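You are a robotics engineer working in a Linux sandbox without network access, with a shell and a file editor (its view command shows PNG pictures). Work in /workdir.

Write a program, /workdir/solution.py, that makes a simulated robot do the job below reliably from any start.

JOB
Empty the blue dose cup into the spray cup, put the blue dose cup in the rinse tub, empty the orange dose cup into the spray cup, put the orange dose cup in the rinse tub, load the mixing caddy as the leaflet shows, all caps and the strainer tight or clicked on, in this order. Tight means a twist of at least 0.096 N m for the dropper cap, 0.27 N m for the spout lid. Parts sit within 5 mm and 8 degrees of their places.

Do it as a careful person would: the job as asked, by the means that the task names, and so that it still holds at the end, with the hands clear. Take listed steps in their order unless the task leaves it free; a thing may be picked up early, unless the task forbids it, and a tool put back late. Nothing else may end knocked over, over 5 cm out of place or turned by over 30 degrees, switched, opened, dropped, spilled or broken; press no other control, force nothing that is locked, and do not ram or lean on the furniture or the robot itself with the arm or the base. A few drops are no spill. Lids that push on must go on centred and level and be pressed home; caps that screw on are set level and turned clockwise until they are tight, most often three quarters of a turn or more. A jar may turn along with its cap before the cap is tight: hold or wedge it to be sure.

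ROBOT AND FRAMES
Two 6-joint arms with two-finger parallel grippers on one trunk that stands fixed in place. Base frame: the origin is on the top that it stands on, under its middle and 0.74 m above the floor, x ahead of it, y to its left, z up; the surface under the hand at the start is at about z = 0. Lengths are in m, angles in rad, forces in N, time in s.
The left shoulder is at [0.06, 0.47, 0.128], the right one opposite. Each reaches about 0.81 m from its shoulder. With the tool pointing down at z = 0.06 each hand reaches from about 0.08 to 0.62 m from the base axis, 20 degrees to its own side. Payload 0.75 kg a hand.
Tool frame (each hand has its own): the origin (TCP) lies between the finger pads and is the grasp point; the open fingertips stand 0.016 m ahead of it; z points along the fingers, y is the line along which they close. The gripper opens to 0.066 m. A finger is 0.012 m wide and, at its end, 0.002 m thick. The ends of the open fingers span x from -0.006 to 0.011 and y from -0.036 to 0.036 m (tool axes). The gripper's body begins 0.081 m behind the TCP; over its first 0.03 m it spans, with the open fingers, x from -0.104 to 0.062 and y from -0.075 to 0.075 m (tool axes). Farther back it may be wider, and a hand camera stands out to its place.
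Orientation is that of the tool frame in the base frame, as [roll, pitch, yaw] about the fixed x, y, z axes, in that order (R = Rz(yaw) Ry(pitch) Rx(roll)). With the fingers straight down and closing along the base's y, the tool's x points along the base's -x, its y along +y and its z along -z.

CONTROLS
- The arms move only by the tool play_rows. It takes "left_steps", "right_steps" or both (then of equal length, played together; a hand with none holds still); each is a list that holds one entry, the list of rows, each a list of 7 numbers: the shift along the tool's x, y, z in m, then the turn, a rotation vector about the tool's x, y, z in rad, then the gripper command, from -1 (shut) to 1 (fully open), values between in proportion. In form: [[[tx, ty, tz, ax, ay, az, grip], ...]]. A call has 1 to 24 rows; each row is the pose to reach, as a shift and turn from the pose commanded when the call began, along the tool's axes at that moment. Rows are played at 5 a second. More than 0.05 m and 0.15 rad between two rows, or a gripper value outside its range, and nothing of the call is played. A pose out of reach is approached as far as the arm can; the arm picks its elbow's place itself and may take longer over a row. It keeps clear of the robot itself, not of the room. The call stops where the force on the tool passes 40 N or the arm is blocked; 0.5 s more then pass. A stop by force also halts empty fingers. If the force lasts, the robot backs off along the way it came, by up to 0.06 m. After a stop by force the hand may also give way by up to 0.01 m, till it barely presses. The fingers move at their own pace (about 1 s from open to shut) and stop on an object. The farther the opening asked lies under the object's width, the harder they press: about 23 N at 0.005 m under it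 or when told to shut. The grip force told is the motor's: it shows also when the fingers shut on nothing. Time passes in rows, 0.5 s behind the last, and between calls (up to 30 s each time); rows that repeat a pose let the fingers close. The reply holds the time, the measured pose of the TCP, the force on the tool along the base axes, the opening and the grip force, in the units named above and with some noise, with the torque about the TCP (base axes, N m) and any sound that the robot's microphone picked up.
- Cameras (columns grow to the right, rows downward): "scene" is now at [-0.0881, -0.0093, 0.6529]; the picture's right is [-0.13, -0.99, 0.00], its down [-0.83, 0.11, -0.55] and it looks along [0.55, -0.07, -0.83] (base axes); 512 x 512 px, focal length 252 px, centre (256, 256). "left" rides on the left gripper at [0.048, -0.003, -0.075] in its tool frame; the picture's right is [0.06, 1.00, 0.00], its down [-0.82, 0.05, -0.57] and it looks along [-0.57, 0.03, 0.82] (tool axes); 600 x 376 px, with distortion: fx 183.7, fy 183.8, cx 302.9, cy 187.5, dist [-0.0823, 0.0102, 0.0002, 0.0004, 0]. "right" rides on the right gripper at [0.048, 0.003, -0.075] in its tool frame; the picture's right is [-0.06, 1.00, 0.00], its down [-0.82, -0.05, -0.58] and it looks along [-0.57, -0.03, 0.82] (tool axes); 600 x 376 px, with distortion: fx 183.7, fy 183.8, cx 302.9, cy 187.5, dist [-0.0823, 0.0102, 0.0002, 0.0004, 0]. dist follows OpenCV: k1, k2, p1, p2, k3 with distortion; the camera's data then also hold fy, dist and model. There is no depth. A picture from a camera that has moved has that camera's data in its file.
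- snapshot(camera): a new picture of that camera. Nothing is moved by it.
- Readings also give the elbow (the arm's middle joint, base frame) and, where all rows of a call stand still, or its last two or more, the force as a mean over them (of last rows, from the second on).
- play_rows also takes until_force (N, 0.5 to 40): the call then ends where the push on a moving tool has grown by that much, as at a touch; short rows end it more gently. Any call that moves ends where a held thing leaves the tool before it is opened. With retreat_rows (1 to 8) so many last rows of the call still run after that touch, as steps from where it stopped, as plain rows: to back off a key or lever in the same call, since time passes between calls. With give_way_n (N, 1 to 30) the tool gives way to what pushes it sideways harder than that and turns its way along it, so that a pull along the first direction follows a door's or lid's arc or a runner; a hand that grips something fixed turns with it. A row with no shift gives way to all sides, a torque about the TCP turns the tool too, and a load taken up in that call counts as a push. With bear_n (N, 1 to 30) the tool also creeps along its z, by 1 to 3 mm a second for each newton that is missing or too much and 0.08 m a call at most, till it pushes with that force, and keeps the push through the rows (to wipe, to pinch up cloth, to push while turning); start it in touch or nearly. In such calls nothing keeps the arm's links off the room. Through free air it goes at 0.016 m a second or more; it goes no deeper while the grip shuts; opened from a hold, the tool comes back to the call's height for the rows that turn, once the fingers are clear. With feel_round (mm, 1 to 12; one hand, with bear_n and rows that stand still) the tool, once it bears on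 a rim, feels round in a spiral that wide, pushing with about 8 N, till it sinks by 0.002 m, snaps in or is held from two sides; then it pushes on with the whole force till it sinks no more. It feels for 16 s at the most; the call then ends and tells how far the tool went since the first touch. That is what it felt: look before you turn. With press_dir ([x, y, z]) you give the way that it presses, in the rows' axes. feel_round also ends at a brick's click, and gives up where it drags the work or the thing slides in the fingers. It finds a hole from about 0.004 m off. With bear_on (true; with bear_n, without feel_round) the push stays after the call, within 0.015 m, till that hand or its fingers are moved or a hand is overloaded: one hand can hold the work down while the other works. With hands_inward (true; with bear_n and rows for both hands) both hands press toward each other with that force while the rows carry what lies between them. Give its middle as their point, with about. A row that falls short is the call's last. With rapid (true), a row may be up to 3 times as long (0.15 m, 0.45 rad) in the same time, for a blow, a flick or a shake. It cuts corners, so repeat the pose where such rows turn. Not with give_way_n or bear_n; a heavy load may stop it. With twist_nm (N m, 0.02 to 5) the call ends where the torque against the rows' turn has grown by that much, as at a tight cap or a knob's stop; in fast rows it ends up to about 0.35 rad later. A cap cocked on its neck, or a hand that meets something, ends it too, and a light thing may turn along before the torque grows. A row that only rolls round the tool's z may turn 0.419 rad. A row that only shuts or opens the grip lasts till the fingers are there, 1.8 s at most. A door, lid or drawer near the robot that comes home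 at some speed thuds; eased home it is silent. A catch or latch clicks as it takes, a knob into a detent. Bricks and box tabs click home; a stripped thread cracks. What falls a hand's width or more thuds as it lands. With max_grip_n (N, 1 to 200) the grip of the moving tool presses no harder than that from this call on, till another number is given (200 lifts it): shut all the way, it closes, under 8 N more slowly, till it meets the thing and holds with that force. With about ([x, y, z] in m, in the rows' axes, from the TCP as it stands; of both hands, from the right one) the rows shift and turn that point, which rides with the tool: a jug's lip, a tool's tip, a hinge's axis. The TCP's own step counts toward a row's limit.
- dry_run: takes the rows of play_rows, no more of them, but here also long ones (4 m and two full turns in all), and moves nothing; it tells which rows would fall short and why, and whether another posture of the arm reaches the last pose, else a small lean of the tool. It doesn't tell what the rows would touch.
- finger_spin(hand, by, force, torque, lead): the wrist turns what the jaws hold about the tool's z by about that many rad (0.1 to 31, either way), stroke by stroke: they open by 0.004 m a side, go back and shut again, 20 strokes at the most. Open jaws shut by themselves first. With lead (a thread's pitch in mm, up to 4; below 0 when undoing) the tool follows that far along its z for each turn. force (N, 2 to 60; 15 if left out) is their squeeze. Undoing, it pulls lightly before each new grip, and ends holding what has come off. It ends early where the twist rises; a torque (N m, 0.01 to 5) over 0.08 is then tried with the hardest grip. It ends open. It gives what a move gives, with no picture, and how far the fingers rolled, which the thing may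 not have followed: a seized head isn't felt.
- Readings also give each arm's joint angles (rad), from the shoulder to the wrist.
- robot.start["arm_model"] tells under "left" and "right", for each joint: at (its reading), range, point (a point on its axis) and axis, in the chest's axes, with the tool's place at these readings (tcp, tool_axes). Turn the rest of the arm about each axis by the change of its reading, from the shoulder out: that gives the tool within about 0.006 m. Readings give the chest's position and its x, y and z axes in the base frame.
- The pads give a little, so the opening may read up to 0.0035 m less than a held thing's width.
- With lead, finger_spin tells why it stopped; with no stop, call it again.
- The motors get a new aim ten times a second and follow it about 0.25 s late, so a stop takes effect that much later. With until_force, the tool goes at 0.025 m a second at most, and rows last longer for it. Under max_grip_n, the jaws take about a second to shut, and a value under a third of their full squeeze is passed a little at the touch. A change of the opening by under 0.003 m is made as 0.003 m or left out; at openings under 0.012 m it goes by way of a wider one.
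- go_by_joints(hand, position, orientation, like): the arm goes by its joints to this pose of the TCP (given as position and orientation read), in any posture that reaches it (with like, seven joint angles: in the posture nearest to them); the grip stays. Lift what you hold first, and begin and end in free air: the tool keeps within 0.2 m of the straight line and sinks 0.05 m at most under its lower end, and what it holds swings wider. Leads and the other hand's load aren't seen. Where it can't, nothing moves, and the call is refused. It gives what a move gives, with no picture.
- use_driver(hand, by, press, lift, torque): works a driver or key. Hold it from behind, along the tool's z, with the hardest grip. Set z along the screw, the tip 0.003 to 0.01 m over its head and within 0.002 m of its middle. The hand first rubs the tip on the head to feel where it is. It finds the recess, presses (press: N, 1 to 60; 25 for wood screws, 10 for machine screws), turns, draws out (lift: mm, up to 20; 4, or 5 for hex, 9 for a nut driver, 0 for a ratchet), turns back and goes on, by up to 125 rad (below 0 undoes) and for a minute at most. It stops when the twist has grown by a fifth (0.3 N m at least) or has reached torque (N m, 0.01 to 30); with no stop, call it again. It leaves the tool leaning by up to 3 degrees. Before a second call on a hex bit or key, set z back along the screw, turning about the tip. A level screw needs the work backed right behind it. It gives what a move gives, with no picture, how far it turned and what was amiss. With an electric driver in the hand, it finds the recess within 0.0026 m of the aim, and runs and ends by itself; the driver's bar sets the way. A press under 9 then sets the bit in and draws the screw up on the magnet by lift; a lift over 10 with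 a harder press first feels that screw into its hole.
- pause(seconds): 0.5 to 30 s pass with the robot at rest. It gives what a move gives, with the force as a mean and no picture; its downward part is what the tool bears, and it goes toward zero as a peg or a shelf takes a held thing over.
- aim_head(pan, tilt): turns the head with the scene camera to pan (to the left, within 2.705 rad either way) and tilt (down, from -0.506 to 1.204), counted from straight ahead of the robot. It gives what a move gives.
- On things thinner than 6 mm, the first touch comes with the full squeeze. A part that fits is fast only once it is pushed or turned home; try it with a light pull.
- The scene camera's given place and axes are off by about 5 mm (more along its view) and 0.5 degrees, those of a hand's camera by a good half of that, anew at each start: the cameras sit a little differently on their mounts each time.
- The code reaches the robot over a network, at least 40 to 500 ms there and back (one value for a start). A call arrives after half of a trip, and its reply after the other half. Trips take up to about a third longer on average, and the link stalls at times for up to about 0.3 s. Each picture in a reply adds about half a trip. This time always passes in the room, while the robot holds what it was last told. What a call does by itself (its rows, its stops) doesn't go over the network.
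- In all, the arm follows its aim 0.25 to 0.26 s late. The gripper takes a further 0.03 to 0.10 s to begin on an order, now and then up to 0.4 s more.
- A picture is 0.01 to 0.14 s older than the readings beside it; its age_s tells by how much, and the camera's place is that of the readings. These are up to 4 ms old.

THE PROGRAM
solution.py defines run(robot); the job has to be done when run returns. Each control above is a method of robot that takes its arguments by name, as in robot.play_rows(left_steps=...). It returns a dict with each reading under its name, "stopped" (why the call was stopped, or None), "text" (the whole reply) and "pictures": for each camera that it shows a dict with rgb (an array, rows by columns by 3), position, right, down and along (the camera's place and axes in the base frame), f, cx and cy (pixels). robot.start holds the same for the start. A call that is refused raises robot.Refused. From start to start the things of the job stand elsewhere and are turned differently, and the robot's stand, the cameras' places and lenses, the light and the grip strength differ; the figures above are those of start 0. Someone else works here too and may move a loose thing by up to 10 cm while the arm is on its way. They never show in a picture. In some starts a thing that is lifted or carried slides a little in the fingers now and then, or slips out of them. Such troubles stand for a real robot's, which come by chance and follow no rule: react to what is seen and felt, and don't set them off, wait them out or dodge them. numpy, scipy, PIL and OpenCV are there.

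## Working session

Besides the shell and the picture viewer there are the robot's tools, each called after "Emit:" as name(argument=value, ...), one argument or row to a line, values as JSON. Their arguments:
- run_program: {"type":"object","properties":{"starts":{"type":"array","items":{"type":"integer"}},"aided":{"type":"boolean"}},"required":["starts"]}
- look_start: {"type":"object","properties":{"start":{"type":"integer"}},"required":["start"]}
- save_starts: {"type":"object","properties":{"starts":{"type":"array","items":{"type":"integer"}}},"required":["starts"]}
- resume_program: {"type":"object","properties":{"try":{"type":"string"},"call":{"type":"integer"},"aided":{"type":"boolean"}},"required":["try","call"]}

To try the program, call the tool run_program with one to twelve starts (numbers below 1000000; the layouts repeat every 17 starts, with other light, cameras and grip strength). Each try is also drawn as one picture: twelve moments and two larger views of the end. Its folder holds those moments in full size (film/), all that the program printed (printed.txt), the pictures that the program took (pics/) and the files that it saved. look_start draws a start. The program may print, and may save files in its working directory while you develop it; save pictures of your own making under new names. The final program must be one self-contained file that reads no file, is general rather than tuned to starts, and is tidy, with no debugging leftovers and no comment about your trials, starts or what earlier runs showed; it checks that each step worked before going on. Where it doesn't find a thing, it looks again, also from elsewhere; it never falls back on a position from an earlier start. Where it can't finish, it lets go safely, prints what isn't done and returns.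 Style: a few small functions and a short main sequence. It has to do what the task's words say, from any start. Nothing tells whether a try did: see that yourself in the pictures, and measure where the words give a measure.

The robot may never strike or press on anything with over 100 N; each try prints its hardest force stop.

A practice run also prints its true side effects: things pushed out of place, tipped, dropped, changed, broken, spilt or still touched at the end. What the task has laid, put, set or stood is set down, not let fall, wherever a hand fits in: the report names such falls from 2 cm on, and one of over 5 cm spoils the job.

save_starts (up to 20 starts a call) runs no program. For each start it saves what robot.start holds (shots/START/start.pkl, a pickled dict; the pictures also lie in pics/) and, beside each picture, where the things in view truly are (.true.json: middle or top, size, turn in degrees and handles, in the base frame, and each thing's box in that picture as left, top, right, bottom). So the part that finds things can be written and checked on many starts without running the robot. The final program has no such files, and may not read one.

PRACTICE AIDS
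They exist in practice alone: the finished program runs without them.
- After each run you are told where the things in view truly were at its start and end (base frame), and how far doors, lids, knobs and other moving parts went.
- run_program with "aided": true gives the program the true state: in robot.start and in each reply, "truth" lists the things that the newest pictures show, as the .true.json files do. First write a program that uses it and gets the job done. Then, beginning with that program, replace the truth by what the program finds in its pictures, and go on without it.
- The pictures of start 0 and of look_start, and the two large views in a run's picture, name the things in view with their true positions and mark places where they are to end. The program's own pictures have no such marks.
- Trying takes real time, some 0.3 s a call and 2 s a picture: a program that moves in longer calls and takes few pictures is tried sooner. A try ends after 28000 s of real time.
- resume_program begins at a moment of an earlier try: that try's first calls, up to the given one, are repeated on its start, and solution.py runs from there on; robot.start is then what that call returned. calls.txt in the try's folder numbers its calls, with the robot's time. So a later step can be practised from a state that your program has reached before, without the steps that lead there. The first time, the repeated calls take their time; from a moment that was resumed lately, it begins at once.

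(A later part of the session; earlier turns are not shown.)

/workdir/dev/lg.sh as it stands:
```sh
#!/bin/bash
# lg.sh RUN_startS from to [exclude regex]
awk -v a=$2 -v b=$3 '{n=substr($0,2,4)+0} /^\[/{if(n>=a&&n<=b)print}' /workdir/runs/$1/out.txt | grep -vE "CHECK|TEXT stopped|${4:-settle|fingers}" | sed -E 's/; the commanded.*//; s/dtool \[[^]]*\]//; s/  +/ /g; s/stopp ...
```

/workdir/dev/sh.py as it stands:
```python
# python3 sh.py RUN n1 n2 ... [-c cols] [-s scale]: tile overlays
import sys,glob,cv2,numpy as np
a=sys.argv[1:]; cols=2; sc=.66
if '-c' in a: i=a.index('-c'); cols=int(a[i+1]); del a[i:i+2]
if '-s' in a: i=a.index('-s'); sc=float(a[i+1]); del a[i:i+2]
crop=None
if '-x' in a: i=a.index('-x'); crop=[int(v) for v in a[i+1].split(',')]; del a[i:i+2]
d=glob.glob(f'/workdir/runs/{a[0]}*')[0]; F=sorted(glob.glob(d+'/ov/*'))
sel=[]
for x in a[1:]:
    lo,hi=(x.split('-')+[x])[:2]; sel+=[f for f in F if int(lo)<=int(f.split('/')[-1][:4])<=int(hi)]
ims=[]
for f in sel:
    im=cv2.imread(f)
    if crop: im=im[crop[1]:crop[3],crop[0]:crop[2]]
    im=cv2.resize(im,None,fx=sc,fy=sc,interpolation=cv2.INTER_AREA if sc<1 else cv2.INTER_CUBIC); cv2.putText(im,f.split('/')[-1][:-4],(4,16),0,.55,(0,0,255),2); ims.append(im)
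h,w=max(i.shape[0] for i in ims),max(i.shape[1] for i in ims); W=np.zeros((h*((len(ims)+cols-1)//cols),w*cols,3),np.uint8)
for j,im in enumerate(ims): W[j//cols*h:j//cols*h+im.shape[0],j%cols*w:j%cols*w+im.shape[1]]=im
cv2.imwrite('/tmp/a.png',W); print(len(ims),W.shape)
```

Emit:
run_program(
  starts=[1,18,23,8,25],
  aided=true,
)

```text
start 1: the program ran to its end; ended at 631 s after 266 calls; force stops 0; side effects: none; picture: runs/040_start1/film.png
truly, at the start (base frame, m): blue dose cup middle [0.462, 0.207, 0.022], turned 156.0 degrees; spray cup middle [0.31, 0.237, 0.049], turned 90.0 degrees; rinse tub inside top [0.25, 0.396, 0.004], turned -78.0 degrees; orange dose cup middle [0.395, 0.167, 0.03], turned -44.0 degrees; mixing caddy middle [0.288, -0.061, 0.016], turned -92.0 degrees; reducer dropper middle [0.42, -0.137, 0.074], turned 80.0 degrees; gloss dropper middle [0.283, -0.328, 0.067], turned -90.0 degrees; paint dropper middle [0.189, -0.425, 0.017], turned -169.0 degrees; dropper cap middle [0.417, -0.352, 0.015], turned -46.0 degrees; dropper cap middle [0.195, -0.245, 0.018], turned 90.0 degrees; dropper cap middle [0.408, -0.271, 0.018], turned -152.0 degrees; spout lid middle [0.102, -0.059, 0.017], turned -117.0 degrees; paint strainer middle [0.374, 0.309, 0.007], turned -61.0 degrees; dust cap middle [0.011, 0.19, 0.014], turned -40.0 degrees; polishing cloth middle [0.288, -0.574, 0.017], its own corners [[0.296, -0.583, 0.001], [0.341, -0.489, 0.001], [0.314, -0.502, 0.034], [0.214, -0.706, 0.001]], 26% lying open; cup board middle [0.286, 0.2, 0.004], turned -90.0 degrees
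truly, at the end (base frame, m): blue dose cup middle [0.462, 0.207, 0.022], turned 156.0 degrees; spray cup middle [0.31, 0.237, 0.049], turned 90.0 degrees; rinse tub inside top [0.25, 0.396, 0.004], turned -78.0 degrees; orange dose cup middle [0.395, 0.167, 0.03], turned -44.0 degrees; mixing caddy middle [0.288, -0.061, 0.016], turned -92.0 degrees; reducer dropper middle [0.33, 0.019, 0.082], turned 105.0 degrees; gloss dropper middle [0.326, -0.068, 0.067], turned -67.0 degrees; paint dropper middle [0.189, -0.425, 0.017], turned -169.0 degrees; dropper cap middle [0.417, -0.352, 0.015], turned -46.0 degrees; dropper cap middle [0.195, -0.245, 0.018], turned 90.0 degrees; dropper cap middle [0.408, -0.271, 0.018], turned -152.0 degrees; spout lid middle [0.102, -0.059, 0.017], turned -117.0 degrees; paint strainer middle [0.374, 0.309, 0.007], turned -61.0 degrees; dust cap middle [0.011, 0.19, 0.014], turned -40.0 degrees; polishing cloth middle [0.288, -0.574, 0.017], its own corners [[0.296, -0.583, 0.001], [0.341, -0.489, 0.001], [0.314, -0.502, 0.034], [0.214, -0.706, 0.001]], 26% lying open; rinse tub middle [0.25, 0.396, 0.011], turned -78.0 degrees
GIVING UP at 6 the paint is not where it was
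real 480 cpu 138 calls 266

start 18: the program ran to its end; ended at 693 s after 310 calls; force stops 0; side effects: none; picture: runs/040_start18/film.png
truly, at the start (base frame, m): blue dose cup middle [0.462, 0.207, 0.022], turned 156.0 degrees; spray cup middle [0.31, 0.237, 0.049], turned 90.0 degrees; rinse tub inside top [0.25, 0.396, 0.004], turned -78.0 degrees; orange dose cup middle [0.395, 0.167, 0.03], turned -44.0 degrees; mixing caddy middle [0.288, -0.061, 0.016], turned -92.0 degrees; reducer dropper middle [0.42, -0.137, 0.074], turned 80.0 degrees; gloss dropper middle [0.283, -0.328, 0.067], turned -90.0 degrees; paint dropper middle [0.189, -0.425, 0.017], turned -169.0 degrees; dropper cap middle [0.417, -0.352, 0.015], turned -46.0 degrees; dropper cap middle [0.195, -0.245, 0.018], turned 90.0 degrees; dropper cap middle [0.408, -0.271, 0.018], turned -152.0 degrees; spout lid middle [0.102, -0.059, 0.017], turned -117.0 degrees; paint strainer middle [0.374, 0.309, 0.007], turned -61.0 degrees; dust cap middle [0.011, 0.19, 0.014], turned -40.0 degrees; polishing cloth middle [0.288, -0.574, 0.017], its own corners [[0.296, -0.583, 0.001], [0.341, -0.489, 0.001], [0.314, -0.502, 0.034], [0.214, -0.706, 0.001]], 26% lying open; cup board middle [0.286, 0.2, 0.004], turned -90.0 degrees
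truly, at the end (base frame, m): blue dose cup middle [0.462, 0.207, 0.022], turned 156.0 degrees; spray cup middle [0.31, 0.237, 0.049], turned 90.0 degrees; rinse tub inside top [0.25, 0.396, 0.004], turned -78.0 degrees; orange dose cup middle [0.395, 0.167, 0.03], turned -44.0 degrees; mixing caddy middle [0.288, -0.061, 0.016], turned -92.0 degrees; reducer dropper middle [0.329, 0.018, 0.082], turned 96.0 degrees; gloss dropper middle [0.327, -0.068, 0.067], turned -74.0 degrees; paint dropper middle [0.325, -0.141, 0.057], turned 132.0 degrees; dropper cap middle [0.417, -0.352, 0.015], turned -46.0 degrees; dropper cap middle [0.195, -0.245, 0.018], turned 90.0 degrees; dropper cap middle [0.408, -0.271, 0.018], turned -152.0 degrees; spout lid middle [0.102, -0.059, 0.017], turned -117.0 degrees; paint strainer middle [0.374, 0.309, 0.007], turned -61.0 degrees; dust cap middle [0.011, 0.19, 0.014], turned -40.0 degrees; polishing cloth middle [0.288, -0.574, 0.017], its own corners [[0.296, -0.583, 0.001], [0.341, -0.489, 0.001], [0.314, -0.502, 0.034], [0.214, -0.706, 0.001]], 26% lying open; rinse tub middle [0.25, 0.396, 0.011], turned -78.0 degrees
DONE 25
real 531 cpu 139 calls 309

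start 23: the program ran to its end; ended at 598 s after 243 calls; force stops 0; side effects: none; picture: runs/040_start23/film.png
truly, at the start (base frame, m): blue dose cup middle [0.492, 0.224, 0.022], turned 177.0 degrees; spray cup middle [0.252, 0.128, 0.049], turned 71.0 degrees; rinse tub inside top [0.288, 0.386, 0.004], turned -101.0 degrees; orange dose cup middle [0.466, 0.339, 0.022], turned 6.0 degrees; mixing caddy middle [0.336, -0.05, 0.016], turned -90.0 degrees; reducer dropper middle [0.568, -0.334, 0.025], turned 93.0 degrees; gloss dropper middle [0.333, -0.328, 0.067], turned -90.0 degrees; paint dropper middle [0.133, -0.346, 0.018], turned 91.0 degrees; dropper cap middle [0.381, -0.267, 0.018], turned 168.0 degrees; dropper cap middle [0.245, -0.245, 0.018], turned 90.0 degrees; dropper cap middle [0.465, -0.094, 0.01], turned -177.0 degrees; spout lid middle [0.153, 0.199, 0.021], turned -4.0 degrees; paint strainer middle [0.26, 0.276, 0.015], turned -112.0 degrees; dust cap middle [0.304, 0.28, 0.022], turned -84.0 degrees; polishing cloth middle [0.338, -0.574, 0.017], its own corners [[0.346, -0.583, 0.001], [0.391, -0.489, 0.001], [0.364, -0.502, 0.034], [0.264, -0.706, 0.001]], 26% lying open; bottle board middle [0.336, -0.29, 0.004], turned -90.0 degrees
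truly, at the end (base frame, m): blue dose cup middle [0.492, 0.224, 0.022], turned 177.0 degrees; spray cup middle [0.252, 0.128, 0.049], turned 71.0 degrees; rinse tub inside top [0.288, 0.386, 0.004], turned -101.0 degrees; orange dose cup middle [0.466, 0.339, 0.022], turned 6.0 degrees; mixing caddy middle [0.336, -0.05, 0.016], turned -90.0 degrees; reducer dropper middle [0.375, 0.029, 0.082], turned 143.0 degrees; gloss dropper middle [0.375, -0.055, 0.067], turned -58.0 degrees; paint dropper middle [0.375, -0.13, 0.057], turned -127.0 degrees; dropper cap middle [0.381, -0.267, 0.018], turned 168.0 degrees; dropper cap middle [0.245, -0.245, 0.018], turned 90.0 degrees; dropper cap middle [0.465, -0.094, 0.01], turned -177.0 degrees; spout lid middle [0.153, 0.199, 0.021], turned -4.0 degrees; paint strainer middle [0.26, 0.276, 0.015], turned -112.0 degrees; dust cap middle [0.304, 0.28, 0.022], turned -84.0 degrees; polishing cloth middle [0.338, -0.574, 0.017], its own corners [[0.346, -0.583, 0.001], [0.391, -0.489, 0.001], [0.364, -0.502, 0.034], [0.264, -0.706, 0.001]], 26% lying open; rinse tub middle [0.288, 0.386, 0.011], turned -101.0 degrees
DONE 25
real 475 cpu 116 calls 243

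start 8: the program ran to its end; ended at 289 s after 104 calls; force stops 0; side effects: none; picture: runs/040_start8/film.png
truly, at the start (base frame, m): blue dose cup middle [0.531, 0.206, 0.022], turned -82.0 degrees; spray cup middle [0.155, -0.042, 0.041], turned -68.0 degrees; rinse tub inside top [0.275, 0.308, 0.004], turned -91.0 degrees; orange dose cup middle [0.077, 0.126, 0.022], turned 84.0 degrees; mixing caddy middle [0.286, -0.1, 0.016], turned -90.0 degrees; reducer dropper middle [0.425, -0.068, 0.074], turned 111.0 degrees; gloss dropper middle [0.283, -0.378, 0.067], turned -90.0 degrees; paint dropper middle [0.185, -0.474, 0.049], turned 2.0 degrees; dropper cap middle [0.503, -0.362, 0.01], turned 11.0 degrees; dropper cap middle [0.195, -0.295, 0.018], turned 90.0 degrees; dropper cap middle [0.428, 0.019, 0.01], turned 162.0 degrees; spout lid middle [0.156, 0.145, 0.024], turned 100.0 degrees; paint strainer middle [0.384, 0.069, 0.015], turned 143.0 degrees; dust cap middle [0.307, 0.202, 0.022], turned -26.0 degrees; cup board middle [0.286, 0.15, 0.004], turned -90.0 degrees; polishing cloth middle [0.288, -0.624, 0.017], its own corners [[0.296, -0.633, 0.001], [0.341, -0.539, 0.001], [0.314, -0.552, 0.034], [0.214, -0.756, 0.001]], 26% lying open
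truly, at the end (base frame, m): blue dose cup middle [0.531, 0.206, 0.022], turned -82.0 degrees; spray cup middle [0.155, -0.042, 0.041], turned -68.0 degrees; rinse tub inside top [0.275, 0.308, 0.004], turned -91.0 degrees; orange dose cup middle [0.077, 0.126, 0.022], turned 84.0 degrees; mixing caddy middle [0.286, -0.1, 0.016], turned -90.0 degrees; reducer dropper middle [0.425, -0.068, 0.074], turned 111.0 degrees; gloss dropper middle [0.283, -0.378, 0.067], turned -90.0 degrees; paint dropper middle [0.185, -0.474, 0.049], turned 2.0 degrees; dropper cap middle [0.503, -0.362, 0.01], turned 11.0 degrees; dropper cap middle [0.195, -0.295, 0.018], turned 90.0 degrees; dropper cap middle [0.428, 0.019, 0.01], turned 162.0 degrees; spout lid middle [0.156, 0.145, 0.024], turned 100.0 degrees; paint strainer middle [0.384, 0.069, 0.015], turned 143.0 degrees; dust cap middle [0.307, 0.202, 0.022], turned -26.0 degrees; polishing cloth middle [0.288, -0.624, 0.017], its own corners [[0.296, -0.633, 0.001], [0.341, -0.539, 0.001], [0.314, -0.552, 0.034], [0.214, -0.756, 0.001]], 26% lying open; bottle board middle [0.286, -0.34, 0.004], turned -90.0 degrees
DONE 25
real 233 cpu 54 calls 104

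start 25: the program ran to its end; ended at 264 s after 105 calls; force stops 0; side effects: none; picture: runs/040_start25/film.png
truly, at the start (base frame, m): blue dose cup middle [0.531, 0.206, 0.022], turned -82.0 degrees; spray cup middle [0.155, -0.042, 0.041], turned -68.0 degrees; rinse tub inside top [0.275, 0.308, 0.004], turned -91.0 degrees; orange dose cup middle [0.077, 0.126, 0.022], turned 84.0 degrees; mixing caddy middle [0.286, -0.1, 0.016], turned -90.0 degrees; reducer dropper middle [0.425, -0.068, 0.074], turned 111.0 degrees; gloss dropper middle [0.283, -0.378, 0.067], turned -90.0 degrees; paint dropper middle [0.185, -0.474, 0.049], turned 2.0 degrees; dropper cap middle [0.503, -0.362, 0.01], turned 11.0 degrees; dropper cap middle [0.195, -0.295, 0.018], turned 90.0 degrees; dropper cap middle [0.428, 0.019, 0.01], turned 162.0 degrees; spout lid middle [0.156, 0.145, 0.024], turned 100.0 degrees; paint strainer middle [0.384, 0.069, 0.015], turned 143.0 degrees; dust cap middle [0.307, 0.202, 0.022], turned -26.0 degrees; cup board middle [0.286, 0.15, 0.004], turned -90.0 degrees; polishing cloth middle [0.288, -0.624, 0.017], its own corners [[0.296, -0.633, 0.001], [0.341, -0.539, 0.001], [0.314, -0.552, 0.034], [0.214, -0.756, 0.001]], 26% lying open
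truly, at the end (base frame, m): blue dose cup middle [0.531, 0.206, 0.022], turned -82.0 degrees; spray cup middle [0.155, -0.042, 0.041], turned -68.0 degrees; rinse tub inside top [0.275, 0.308, 0.004], turned -91.0 degrees; orange dose cup middle [0.077, 0.126, 0.022], turned 84.0 degrees; mixing caddy middle [0.286, -0.1, 0.016], turned -90.0 degrees; reducer dropper middle [0.425, -0.068, 0.074], turned 111.0 degrees; gloss dropper middle [0.283, -0.378, 0.067], turned -90.0 degrees; paint dropper middle [0.185, -0.474, 0.049], turned 2.0 degrees; dropper cap middle [0.503, -0.362, 0.01], turned 11.0 degrees; dropper cap middle [0.195, -0.295, 0.018], turned 90.0 degrees; dropper cap middle [0.428, 0.019, 0.01], turned 162.0 degrees; spout lid middle [0.156, 0.145, 0.024], turned 100.0 degrees; paint strainer middle [0.384, 0.069, 0.015], turned 143.0 degrees; dust cap middle [0.307, 0.202, 0.022], turned -26.0 degrees; polishing cloth middle [0.288, -0.624, 0.017], its own corners [[0.296, -0.633, 0.001], [0.341, -0.539, 0.001], [0.314, -0.552, 0.034], [0.214, -0.756, 0.001]], 26% lying open; bottle board middle [0.286, -0.34, 0.004], turned -90.0 degrees
DONE 25
real 230 cpu 55 calls 105
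```

```bash
cd /workdir/dev; grep -n "STEP 6" ../runs/040_start{1,18,23}/out.txt; W=150 ./lg.sh 040_start1 178 266 | head -70; echo; W=150 ./lg.sh 040_start18 180 310 'settle|fingers|look ' | head -60
```

```text
../runs/040_start1/out.txt:150:[ 169] STEP 6 put the paint in the caddy real 306
../runs/040_start18/out.txt:151:[ 182] STEP 6 put the paint in the caddy real 322
../runs/040_start23/out.txt:176:[ 188] STEP 6 put the paint in the caddy real 385
[ 178] TEXT right hand would fall short: row 1 (row 1: the arm would meet the robot's body; short by 0.004 m and 0.0 rad; no clear posture reaches the
[ 179] TEXT right hand would fall short: row 1 (row 1: the arm would meet the robot's body; short by 0.006 m and 0.0 rad; no clear posture reaches the
[ 180] TEXT right hand would fall short: row 1 (row 1: the arm would meet the robot's body; short by 0.007 m and 0.0 rad; no clear posture reaches the
[ 181] TEXT right hand would fall short: row 1 (row 1: joint 6 at its end (1 is at the shoulder); short by 0.035 m and 0.332 rad; no clear posture rea
[ 182] TEXT right hand would fall short: row 1 (row 1: joint 6 at its end (1 is at the shoulder); short by 0.033 m and 0.314 rad; no clear posture rea
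[ 183] TEXT right hand would fall short: row 1 (row 1: joint 6 at its end (1 is at the shoulder); short by 0.032 m and 0.314 rad; no clear posture rea
[ 183] TROUBLE neither hand can get at the paint
[ 183] recover keep_load=1
[ 183] find caddy
[ 183] inspect caddy
[ 185] look right ora_dos:39
[ 187] look right 
[ 187] -> bool
[ 187] INSPECTED caddy True agree 0.94 rate 0.69 [ 2.6 0.2 -0. ]
[ 188] stopover paint ..
[ 188] -> (seat(None,[ 0.27 -0.211 0.026]),..)
[ 189] TEXT right hand would fall short: row 1 (row 1: the arm would meet the robot's body; short by 0.037 m and 0.192 rad; no clear posture reaches t
[ 190] TEXT right hand would fall short: row 1 (row 1: the arm would meet the robot's body; short by 0.047 m and 0.262 rad; no clear posture reaches t
[ 191] TEXT right hand would fall short: row 1 (row 1: the arm would meet the robot's body; short by 0.037 m and 0.192 rad; no clear posture reaches t
[ 192] TEXT right hand would fall short: row 1 (row 1: the arm would meet the robot's body; short by 0.031 m and 0.14 rad; no clear posture reaches th
[ 193] TEXT right hand would fall short: row 1 (row 1: the arm would meet the robot's body; short by 0.043 m and 0.227 rad; no clear posture reaches t
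[ 194] TEXT right hand would fall short: row 1 (row 1: the arm would meet the robot's body; short by 0.05 m and 0.209 rad; no clear posture reaches th
[ 195] TEXT right hand would fall short: row 1 (row 1: the arm would meet the robot's body; short by 0.027 m and 0.122 rad; no clear posture reaches t
[ 196] TEXT right hand would fall short: row 1 (row 1: the arm would meet the robot's body; short by 0.039 m and 0.157 rad; no clear posture reaches t
[ 196] roll_away paint
[ 197] TEXT every row is in reach
[ 199] look right 
[ 199] TROUBLE the paint is not where it was
[ 199] recover keep_load=2
[ 200] find caddy
[ 200] inspect caddy
[ 202] look right ora_dos:39
[ 204] look right 
[ 204] -> bool
[ 204] INSPECTED caddy True agree 0.94 rate 0.68 [ 2.6 0.2 -0. ]
[ 204] find paint
[ 204] inspect paint
[ 206] look right 
[ 208] look right 
[ 208] -> bool
[ 208] INSPECTED paint True agree 1.00 rate 0.91 [ 5.8 0.9 -1. ]
[ 209] stopover paint ..
[ 209] -> (seat(None,[ 0.27 -0.211 0.026]),..)
[ 210] TEXT every row is in reach
[ 210] pick paint hold(right,grip(w36,l90),1)
[ 210] approach paint hold(right,grip(w36,l90),1)
[ 212] look right paint:99
[ 213] TEXT right hand out of reach, approached as far as the arm can: row 3 (row 3: the arm would meet the robot's body; short by 0.003 m and 0.0 rad
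[ 214] TROUBLE the right arm was stopped: out of reach
[ 214] recover keep_load=0
[ 215] find caddy
[ 215] inspect caddy
[ 217] look right ora_dos:28
[ 219] look right 
[ 219] -> bool
[ 219] INSPECTED caddy True agree 0.93 rate 0.69 [ 2.6 0.2 -0. ]
[ 220] stopover paint ..
[ 220] -> (seat(None,[ 0.178 -0.14 0.018]),..)
[ 221] TEXT right hand would fall short: row 1 (row 1: the arm would meet the robot's body; short by 0.058 m and 0.314 rad; no clear posture reaches t
[ 222] TEXT right hand would fall short: row 1 (row 1: the arm would meet the robot's body; short by 0.053 m and 0.279 rad; no clear posture reaches t
[ 223] TEXT right hand would fall short: row 1 (row 1: the arm would meet the robot's body; short by 0.056 m and 0.297 rad; no clear posture reaches t
[ 224] TEXT right hand would fall short: row 1 (row 1: the arm would meet the robot's body; short by 0.052 m and 0.227 rad; no clear posture reaches t
[ 225] TEXT right hand would fall short: row 1 (row 1: the arm would meet the robot's body; short by 0.052 m and 0.262 rad; no clear posture reaches t
[ 226] TEXT right hand would fall short: row 1 (row 1: the arm would meet the robot's body; short by 0.061 m and 0.262 rad; no clear posture reaches t
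[ 227] TEXT right hand would fall short: row 1 (row 1: the arm would meet the robot's body; short by 0.049 m and 0.209 rad; no clear posture reaches t
[ 228] TEXT right hand would fall short: row 1 (row 1: the arm would meet the robot's body; short by 0.059 m and 0.244 rad; no clear posture reaches t
[ 228] roll_away paint
[ 229] TEXT right hand would fall short: row 1 (row 1: the arm would meet the robot's body; short by 0.004 m and 0.0 rad; no clear posture reaches the
[ 230] TEXT right hand would fall short: row 1 (row 1: the arm would meet the robot's body; short by 0.004 m and 0.0 rad; no clear posture reaches the
[ 231] TEXT every row is in reach

[ 182] STEP 6 put the paint in the caddy real 322
[ 182] stopover paint ..
[ 182] -> (seat(None,[ 0.43 -0.051 0.018]),..)
[ 183] TEXT right hand would fall short: row 1 (row 1: the arm would meet the robot's body; short by 0.04 m and 0.209 rad; no clear posture reaches th
[ 184] TEXT right hand would fall short: row 1 (row 1: the arm would meet the robot's body; short by 0.039 m and 0.192 rad; no clear posture reaches t
[ 185] TEXT right hand would fall short: row 1 (row 1: the arm would meet the robot's body; short by 0.035 m and 0.157 rad; no clear posture reaches t
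[ 186] TEXT right hand would fall short: row 1 (row 1: the arm would meet the robot's body; short by 0.03 m and 0.14 rad; no clear posture reaches the
[ 186] roll_away paint
[ 187] TEXT right hand would fall short: row 1 (row 1: the arm would meet the robot's body; short by 0.006 m and 0.017 rad; no clear posture reaches t
[ 188] TEXT right hand would fall short: row 1 (row 1: the arm would meet the robot's body; short by 0.007 m and 0.017 rad; no clear posture reaches t
[ 189] TEXT right hand would fall short: row 1 (row 1: the arm would meet the robot's body; short by 0.008 m and 0.0 rad; no clear posture reaches the
[ 190] TEXT right hand would fall short: row 1 (row 1: joint 6 at its end (1 is at the shoulder); short by 0.035 m and 0.332 rad; no clear posture rea
[ 191] TEXT right hand would fall short: row 1 (row 1: joint 6 at its end (1 is at the shoulder); short by 0.034 m and 0.332 rad; no clear posture rea
[ 192] TEXT right hand would fall short: row 1 (row 1: joint 6 at its end (1 is at the shoulder); short by 0.033 m and 0.314 rad; no clear posture rea
[ 192] TROUBLE neither hand can get at the paint
[ 192] recover keep_load=1
[ 192] find caddy
[ 192] inspect caddy
[ 196] -> bool
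[ 196] INSPECTED caddy True agree 0.95 rate 0.69 [-2.2 3.3 -0. ]
[ 197] stopover paint ..
[ 197] -> (seat(None,[ 0.43 -0.051 0.018]),..)
[ 198] TEXT right hand would fall short: row 1 (row 1: the arm would meet the robot's body; short by 0.038 m and 0.192 rad; no clear posture reaches t
[ 199] TEXT right hand would fall short: row 1 (row 1: the arm would meet the robot's body; short by 0.038 m and 0.192 rad; no clear posture reaches t
[ 200] TEXT right hand would fall short: row 1 (row 1: the arm would meet the robot's body; short by 0.031 m and 0.14 rad; no clear posture reaches th
[ 201] TEXT right hand would fall short: row 1 (row 1: the arm would meet the robot's body; short by 0.027 m and 0.122 rad; no clear posture reaches t
[ 201] roll_away paint
[ 202] TEXT every row is in reach
[ 204] TROUBLE the paint is not where it was
[ 204] recover keep_load=2
[ 205] find caddy
[ 205] inspect caddy
[ 209] -> bool
[ 209] INSPECTED caddy True agree 0.96 rate 0.69 [-2.2 3.3 -0. ]
[ 209] find paint
[ 209] inspect paint
[ 213] -> bool
[ 213] INSPECTED paint True agree 1.00 rate 0.88 [ 2.6 3.5 -0.8]
[ 214] stopover paint ..
[ 214] -> (seat(None,[ 0.43 -0.051 0.018]),..)
[ 215] TEXT every row is in reach
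[ 215] pick paint hold(right,grip(w36,l90),1)
[ 215] approach paint hold(right,grip(w36,l90),1)
[ 221] TEXT right hand out of reach, approached as far as the arm can: row 1 (row 1: the arm would meet the robot's body; short by 0.003 m and 0.0 rad
[ 221] TROUBLE the right arm was stopped: out of reach
[ 221] recover keep_load=0
[ 222] find caddy
[ 222] inspect caddy
[ 226] -> bool
[ 226] INSPECTED caddy True agree 0.98 rate 0.70 [-2.2 3.2 -0. ]
[ 227] stopover paint ..
[ 227] -> (seat(None,[ 0.198 -0.14 0.018]),..)
[ 228] TEXT right hand would fall short: row 1 (row 1: the arm would meet the robot's body; short by 0.056 m and 0.314 rad; no clear posture reaches t
[ 229] TEXT right hand would fall short: row 1 (row 1: the arm would meet the robot's body; short by 0.05 m and 0.262 rad; no clear posture reaches th
[ 230] TEXT right hand would fall short: row 1 (row 1: the arm would meet the robot's body; short by 0.052 m and 0.297 rad; no clear posture reaches t
[ 231] TEXT right hand would fall short: row 1 (row 1: the arm would meet the robot's body; short by 0.049 m and 0.209 rad; no clear posture reaches t
[ 232] TEXT right hand would fall short: row 1 (row 1: the arm would meet the robot's body; short by 0.048 m and 0.244 rad; no clear posture reaches t
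[ 233] TEXT right hand would fall short: row 1 (row 1: the arm would meet the robot's body; short by 0.058 m and 0.244 rad; no clear posture reaches t
[ 234] TEXT right hand would fall short: row 1 (row 1: the arm would meet the robot's body; short by 0.043 m and 0.175 rad; no clear posture reaches t
[ 235] TEXT right hand would fall short: row 1 (row 1: the arm would meet the robot's body; short by 0.053 m and 0.227 rad; no clear posture reaches t
```

```bash
cd /workdir/dev; sed -i 's/grep -vE "CHECK|/grep -vE "would fall short|every row is in reach|CHECK|/' lg.sh; W=150 ./lg.sh 040_start18 235 310 'INSPECTED|inspect |-> bool|look right $'| head -50; grep -h INSPECTED ../runs/040_start*/out.txt | awk '{$1="";$2=""; print}' | grep -v caddy | sed -E 's/.*INSPECTED //' | sort | awk '{printf "%s | ", $0} END{print ""}' | sed -E 's/\[[^]]*\]//g; s/True //g; s/  +/ /g'; python3 sh.py 040_start1 199 212 -c 2 -s 0.8
```

```text
[ 235] roll_away paint
[ 238] look right paint:100
[ 241] settle right calls 3 err [-0.4 0.5 0. ] [-6. -1. 2.]
[ 244] find paint
[ 246] look right paint:98(8.9,1.3)
[ 248] look right 
[ 258] stopover paint ..
[ 258] -> (seat(None,[0.15 0.02 0. ]),..)
[ 267] roll_away paint
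[ 269] look right paint:94
[ 271] settle right calls 2 err [-0.7 -0.3 1.4] [-3. 6. -0.]
[ 274] find paint
[ 276] look right paint:99(16.4,2.2)
[ 278] look right 
[ 280] pick paint hold(right,grip(w36,l50),1)
[ 280] approach paint hold(right,grip(w36,l50),1)
[ 282] look right paint:94
[ 283] settle right calls 1 err [0.3 0.8 0.2] [-3. -5. -1.]
[ 284] look right paint:93
[ 285] settle right calls 1 err [-0.2 -0.7 -0.1] [-0. -0. -4.]
[ 286] fingers right (0,200) -> 0.0339 32.7 moved [-0.1 -0.2 -0.1]
[ 288] look right paint:90
[ 288] set_down paint seat(caddy,[ 0.325 -0.146 0.008])
[ 292] look right caddy:84 paint:72
[ 296] settle right calls 4 err [0. 0.1 0.1] [-2. 1. 1.]
[ 298] look left paint:93
[ 298] lower paint seat(caddy,[ 0.325 -0.146 0.008])
[ 299] settle right calls 1 err [-0. -0.3 -0.5] [ 3. -2. -4.]
[ 302] -> True
[ 302] let_go paint caddy
[ 304] fingers right (0.0462) -> 0.0458 0.2 moved [ 0.1 -0. -0.1]
[ 306] look right paint:90
[ 309] DONE
black cap agree 0.83 rate 0.65 | black cap agree 0.83 rate 0.73 | black cap agree 0.83 rate 0.89 | black cap agree 0.85 rate 0.76 | black cap agree 0.91 rate 0.90 | blue cap agree 0.85 rate 0.95 | blue cap agree 0.86 rate 0.95 | blue cap agree 0.87 rate 0.95 | blue cap agree 0.94 rate 0.95 | blue cap agree 0.95 rate 0.95 | blue dose cup agree 0.68 rate 0.83 | blue dose cup agree 0.76 rate 0.75 | blue dose cup agree 0.81 rate 0.75 | blue dose cup agree 0.82 rate 0.91 | blue dose cup agree 0.87 rate 0.92 | dust cap agree 0.96 rate 0.95 | dust cap agree 0.96 rate 0.95 | dust cap agree 0.96 rate 0.95 | dust cap agree 0.96 rate 0.95 | dust cap agree 0.98 rate 0.95 | gloss agree 0.59 rate 0.31 | gloss agree 0.73 rate 0.37 | gloss agree 0.81 rate 0.47 | gloss agree 0.81 rate 0.48 | gloss agree 0.85 rate 0.46 | orange cap agree 0.80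 rate 0.56 | orange cap agree 0.92 rate 0.95 | orange cap agree 0.93 rate 0.95 | orange cap agree 0.97 rate 0.89 | orange cap agree 0.99 rate 0.95 | orange dose cup agree 0.83 rate 0.73 | orange dose cup agree 0.94 rate 0.85 | orange dose cup agree 0.95 rate 0.95 | orange dose cup agree 0.96 rate 0.95 | orange dose cup agree 0.98 rate 0.90 | paint agree 0.80 rate 0.67 | paint agree 0.83 rate 0.68 | paint agree 0.98 rate 0.82 | paint agree 0.98 rate 0.85 | paint agree 0.98 rate 0.88 | paint agree 0.98 rate 0.89 | paint agree 0.99 rate 0.84 | paint agree 0.99 rate 0.85 | paint agree 1.00 rate 0.88 | paint agree 1.00 rate 0.91 | paint agree 1.00 rate 0.91 | reducer agree 0.82 rate 0.28 | reducer agree 0.86 rate 0.57 | reducer agree 0.89 rate 0.38 | reducer agree 0.89 rate 0.59 | reducer agree 0.94 rate 0.78 | reducer agree 0.97 rate 0.76 | spout lid agree 0.88 rate 0.51 | spout lid agree 0.91 rate 0.51 | spout lid agree 0.93 rate 0.49 | spout lid agree 0.93 rate 0.50 | spout lid agree 0.94 rate 0.49 | spray cup agree 0.87 rate 0.77 | spray cup agree 0.91 rate 0.79 | spray cup agree 0.94 rate 0.85 | spray cup agree 0.96 rate 0.79 | spray cup agree 0.96 rate 0.83 | strainer agree 0.88 rate 0.94 | strainer agree 0.88 rate 0.95 | strainer agree 0.88 rate 0.95 | strainer agree 0.93 rate 0.87 | strainer agree 0.96 rate 0.95 | strainer agree 0.98 rate 0.87 | Traceback (most recent call last):
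  File "/workdir/dev/sh.py", line 17, in <module>
    h,w=max(i.shape[0] for i in ims),max(i.shape[1] for i in ims); W=np.zeros((h*((len(ims)+cols-1)//cols),w*cols,3),np.uint8)
        ~~~^^^^^^^^^^^^^^^^^^^^^^^^^
ValueError: max() iterable argument is empty
```

View /tmp/a.png

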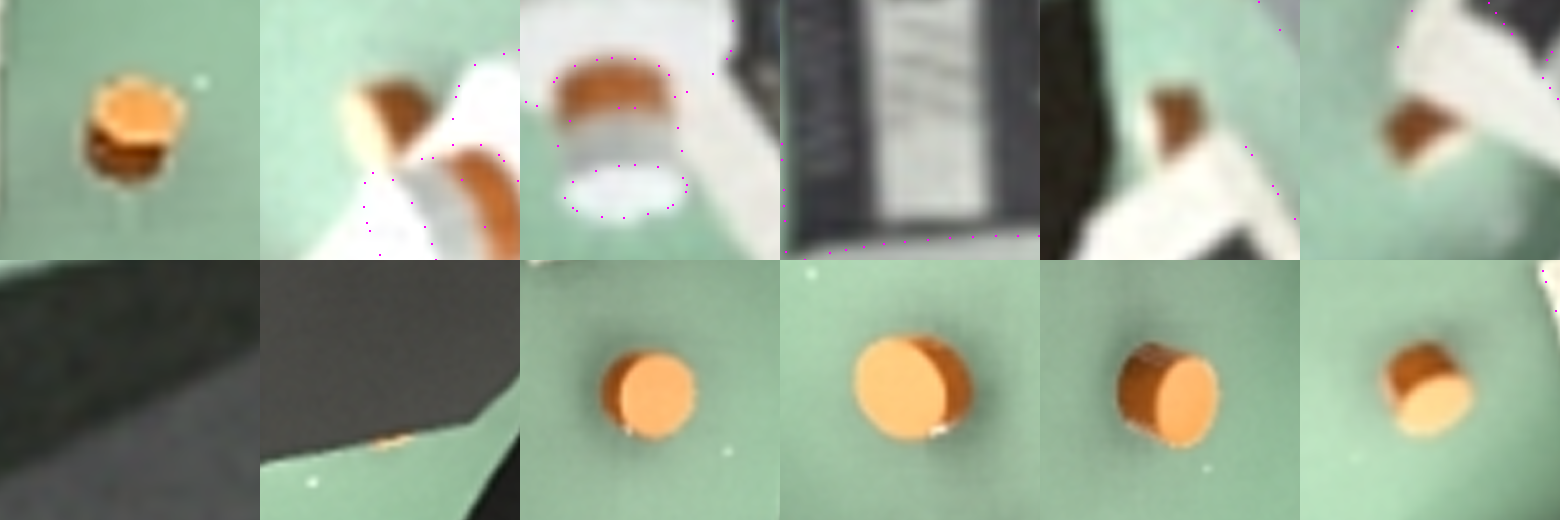

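```bash
cd /workdir/dev; ls ../runs/040_start1/ov | tail -22 | tr '\n' ' '; cat sh.py; python3 sh.py 040_start1 0199 0212 -c 2 -s 0.8
```

```text
0149_right.jpg 0153_left.jpg 0166_right.jpg 0185_right.jpg 0187_right.jpg 0199_right.jpg 0202_right.jpg 0204_right.jpg 0206_right.jpg 0208_right.jpg 0212_right.jpg 0217_right.jpg 0219_right.jpg 0233_right.jpg 0236_right.jpg 0238_right.jpg 0240_right.jpg 0242_right.jpg 0246_right.jpg 0251_right.jpg 0253_right.jpg 0265_right.jpg # python3 sh.py RUN n1 n2 ... [-c cols] [-s scale]: tile overlays
import sys,glob,cv2,numpy as np
a=sys.argv[1:]; cols=2; sc=.66
if '-c' in a: i=a.index('-c'); cols=int(a[i+1]); del a[i:i+2]
if '-s' in a: i=a.index('-s'); sc=float(a[i+1]); del a[i:i+2]
crop=None
if '-x' in a: i=a.index('-x'); crop=[int(v) for v in a[i+1].split(',')]; del a[i:i+2]
d=glob.glob(f'/workdir/runs/{a[0]}*')[0]; F=sorted(glob.glob(d+'/ov/*'))
sel=[]
for x in a[1:]:
    lo,hi=(x.split('-')+[x])[:2]; sel+=[f for f in F if int(lo)<=int(f.split('/')[-1][:4])<=int(hi)]
ims=[]
for f in sel:
    im=cv2.imread(f)
    if crop: im=im[crop[1]:crop[3],crop[0]:crop[2]]
    im=cv2.resize(im,None,fx=sc,fy=sc,interpolation=cv2.INTER_AREA if sc<1 else cv2.INTER_CUBIC); cv2.putText(im,f.split('/')[-1][:-4],(4,16),0,.55,(0,0,255),2); ims.append(im)
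h,w=max(i.shape[0] for i in ims),max(i.shape[1] for i in ims); W=np.zeros((h*((len(ims)+cols-1)//cols),w*cols,3),np.uint8)
for j,im in enumerate(ims): W[j//cols*h:j//cols*h+im.shape[0],j%cols*w:j%cols*w+im.shape[1]]=im
cv2.imwrite('/tmp/a.png',W); print(len(ims),W.shape)Traceback (most recent call last):
  File "/workdir/dev/sh.py", line 17, in <module>
    h,w=max(i.shape[0] for i in ims),max(i.shape[1] for i in ims); W=np.zeros((h*((len(ims)+cols-1)//cols),w*cols,3),np.uint8)
        ~~~^^^^^^^^^^^^^^^^^^^^^^^^^
ValueError: max() iterable argument is empty
```

```bash
cd /workdir/dev; sed -i "s|d=glob.glob(f'/workdir/runs/{a\[0\]}\*')\[0\]|d=f'/workdir/runs/{a[0]}'|" sh.py; python3 sh.py 040_start1 199 233 -c 2 -s 0.8
```

```text
2 (451, 1440, 3)
```

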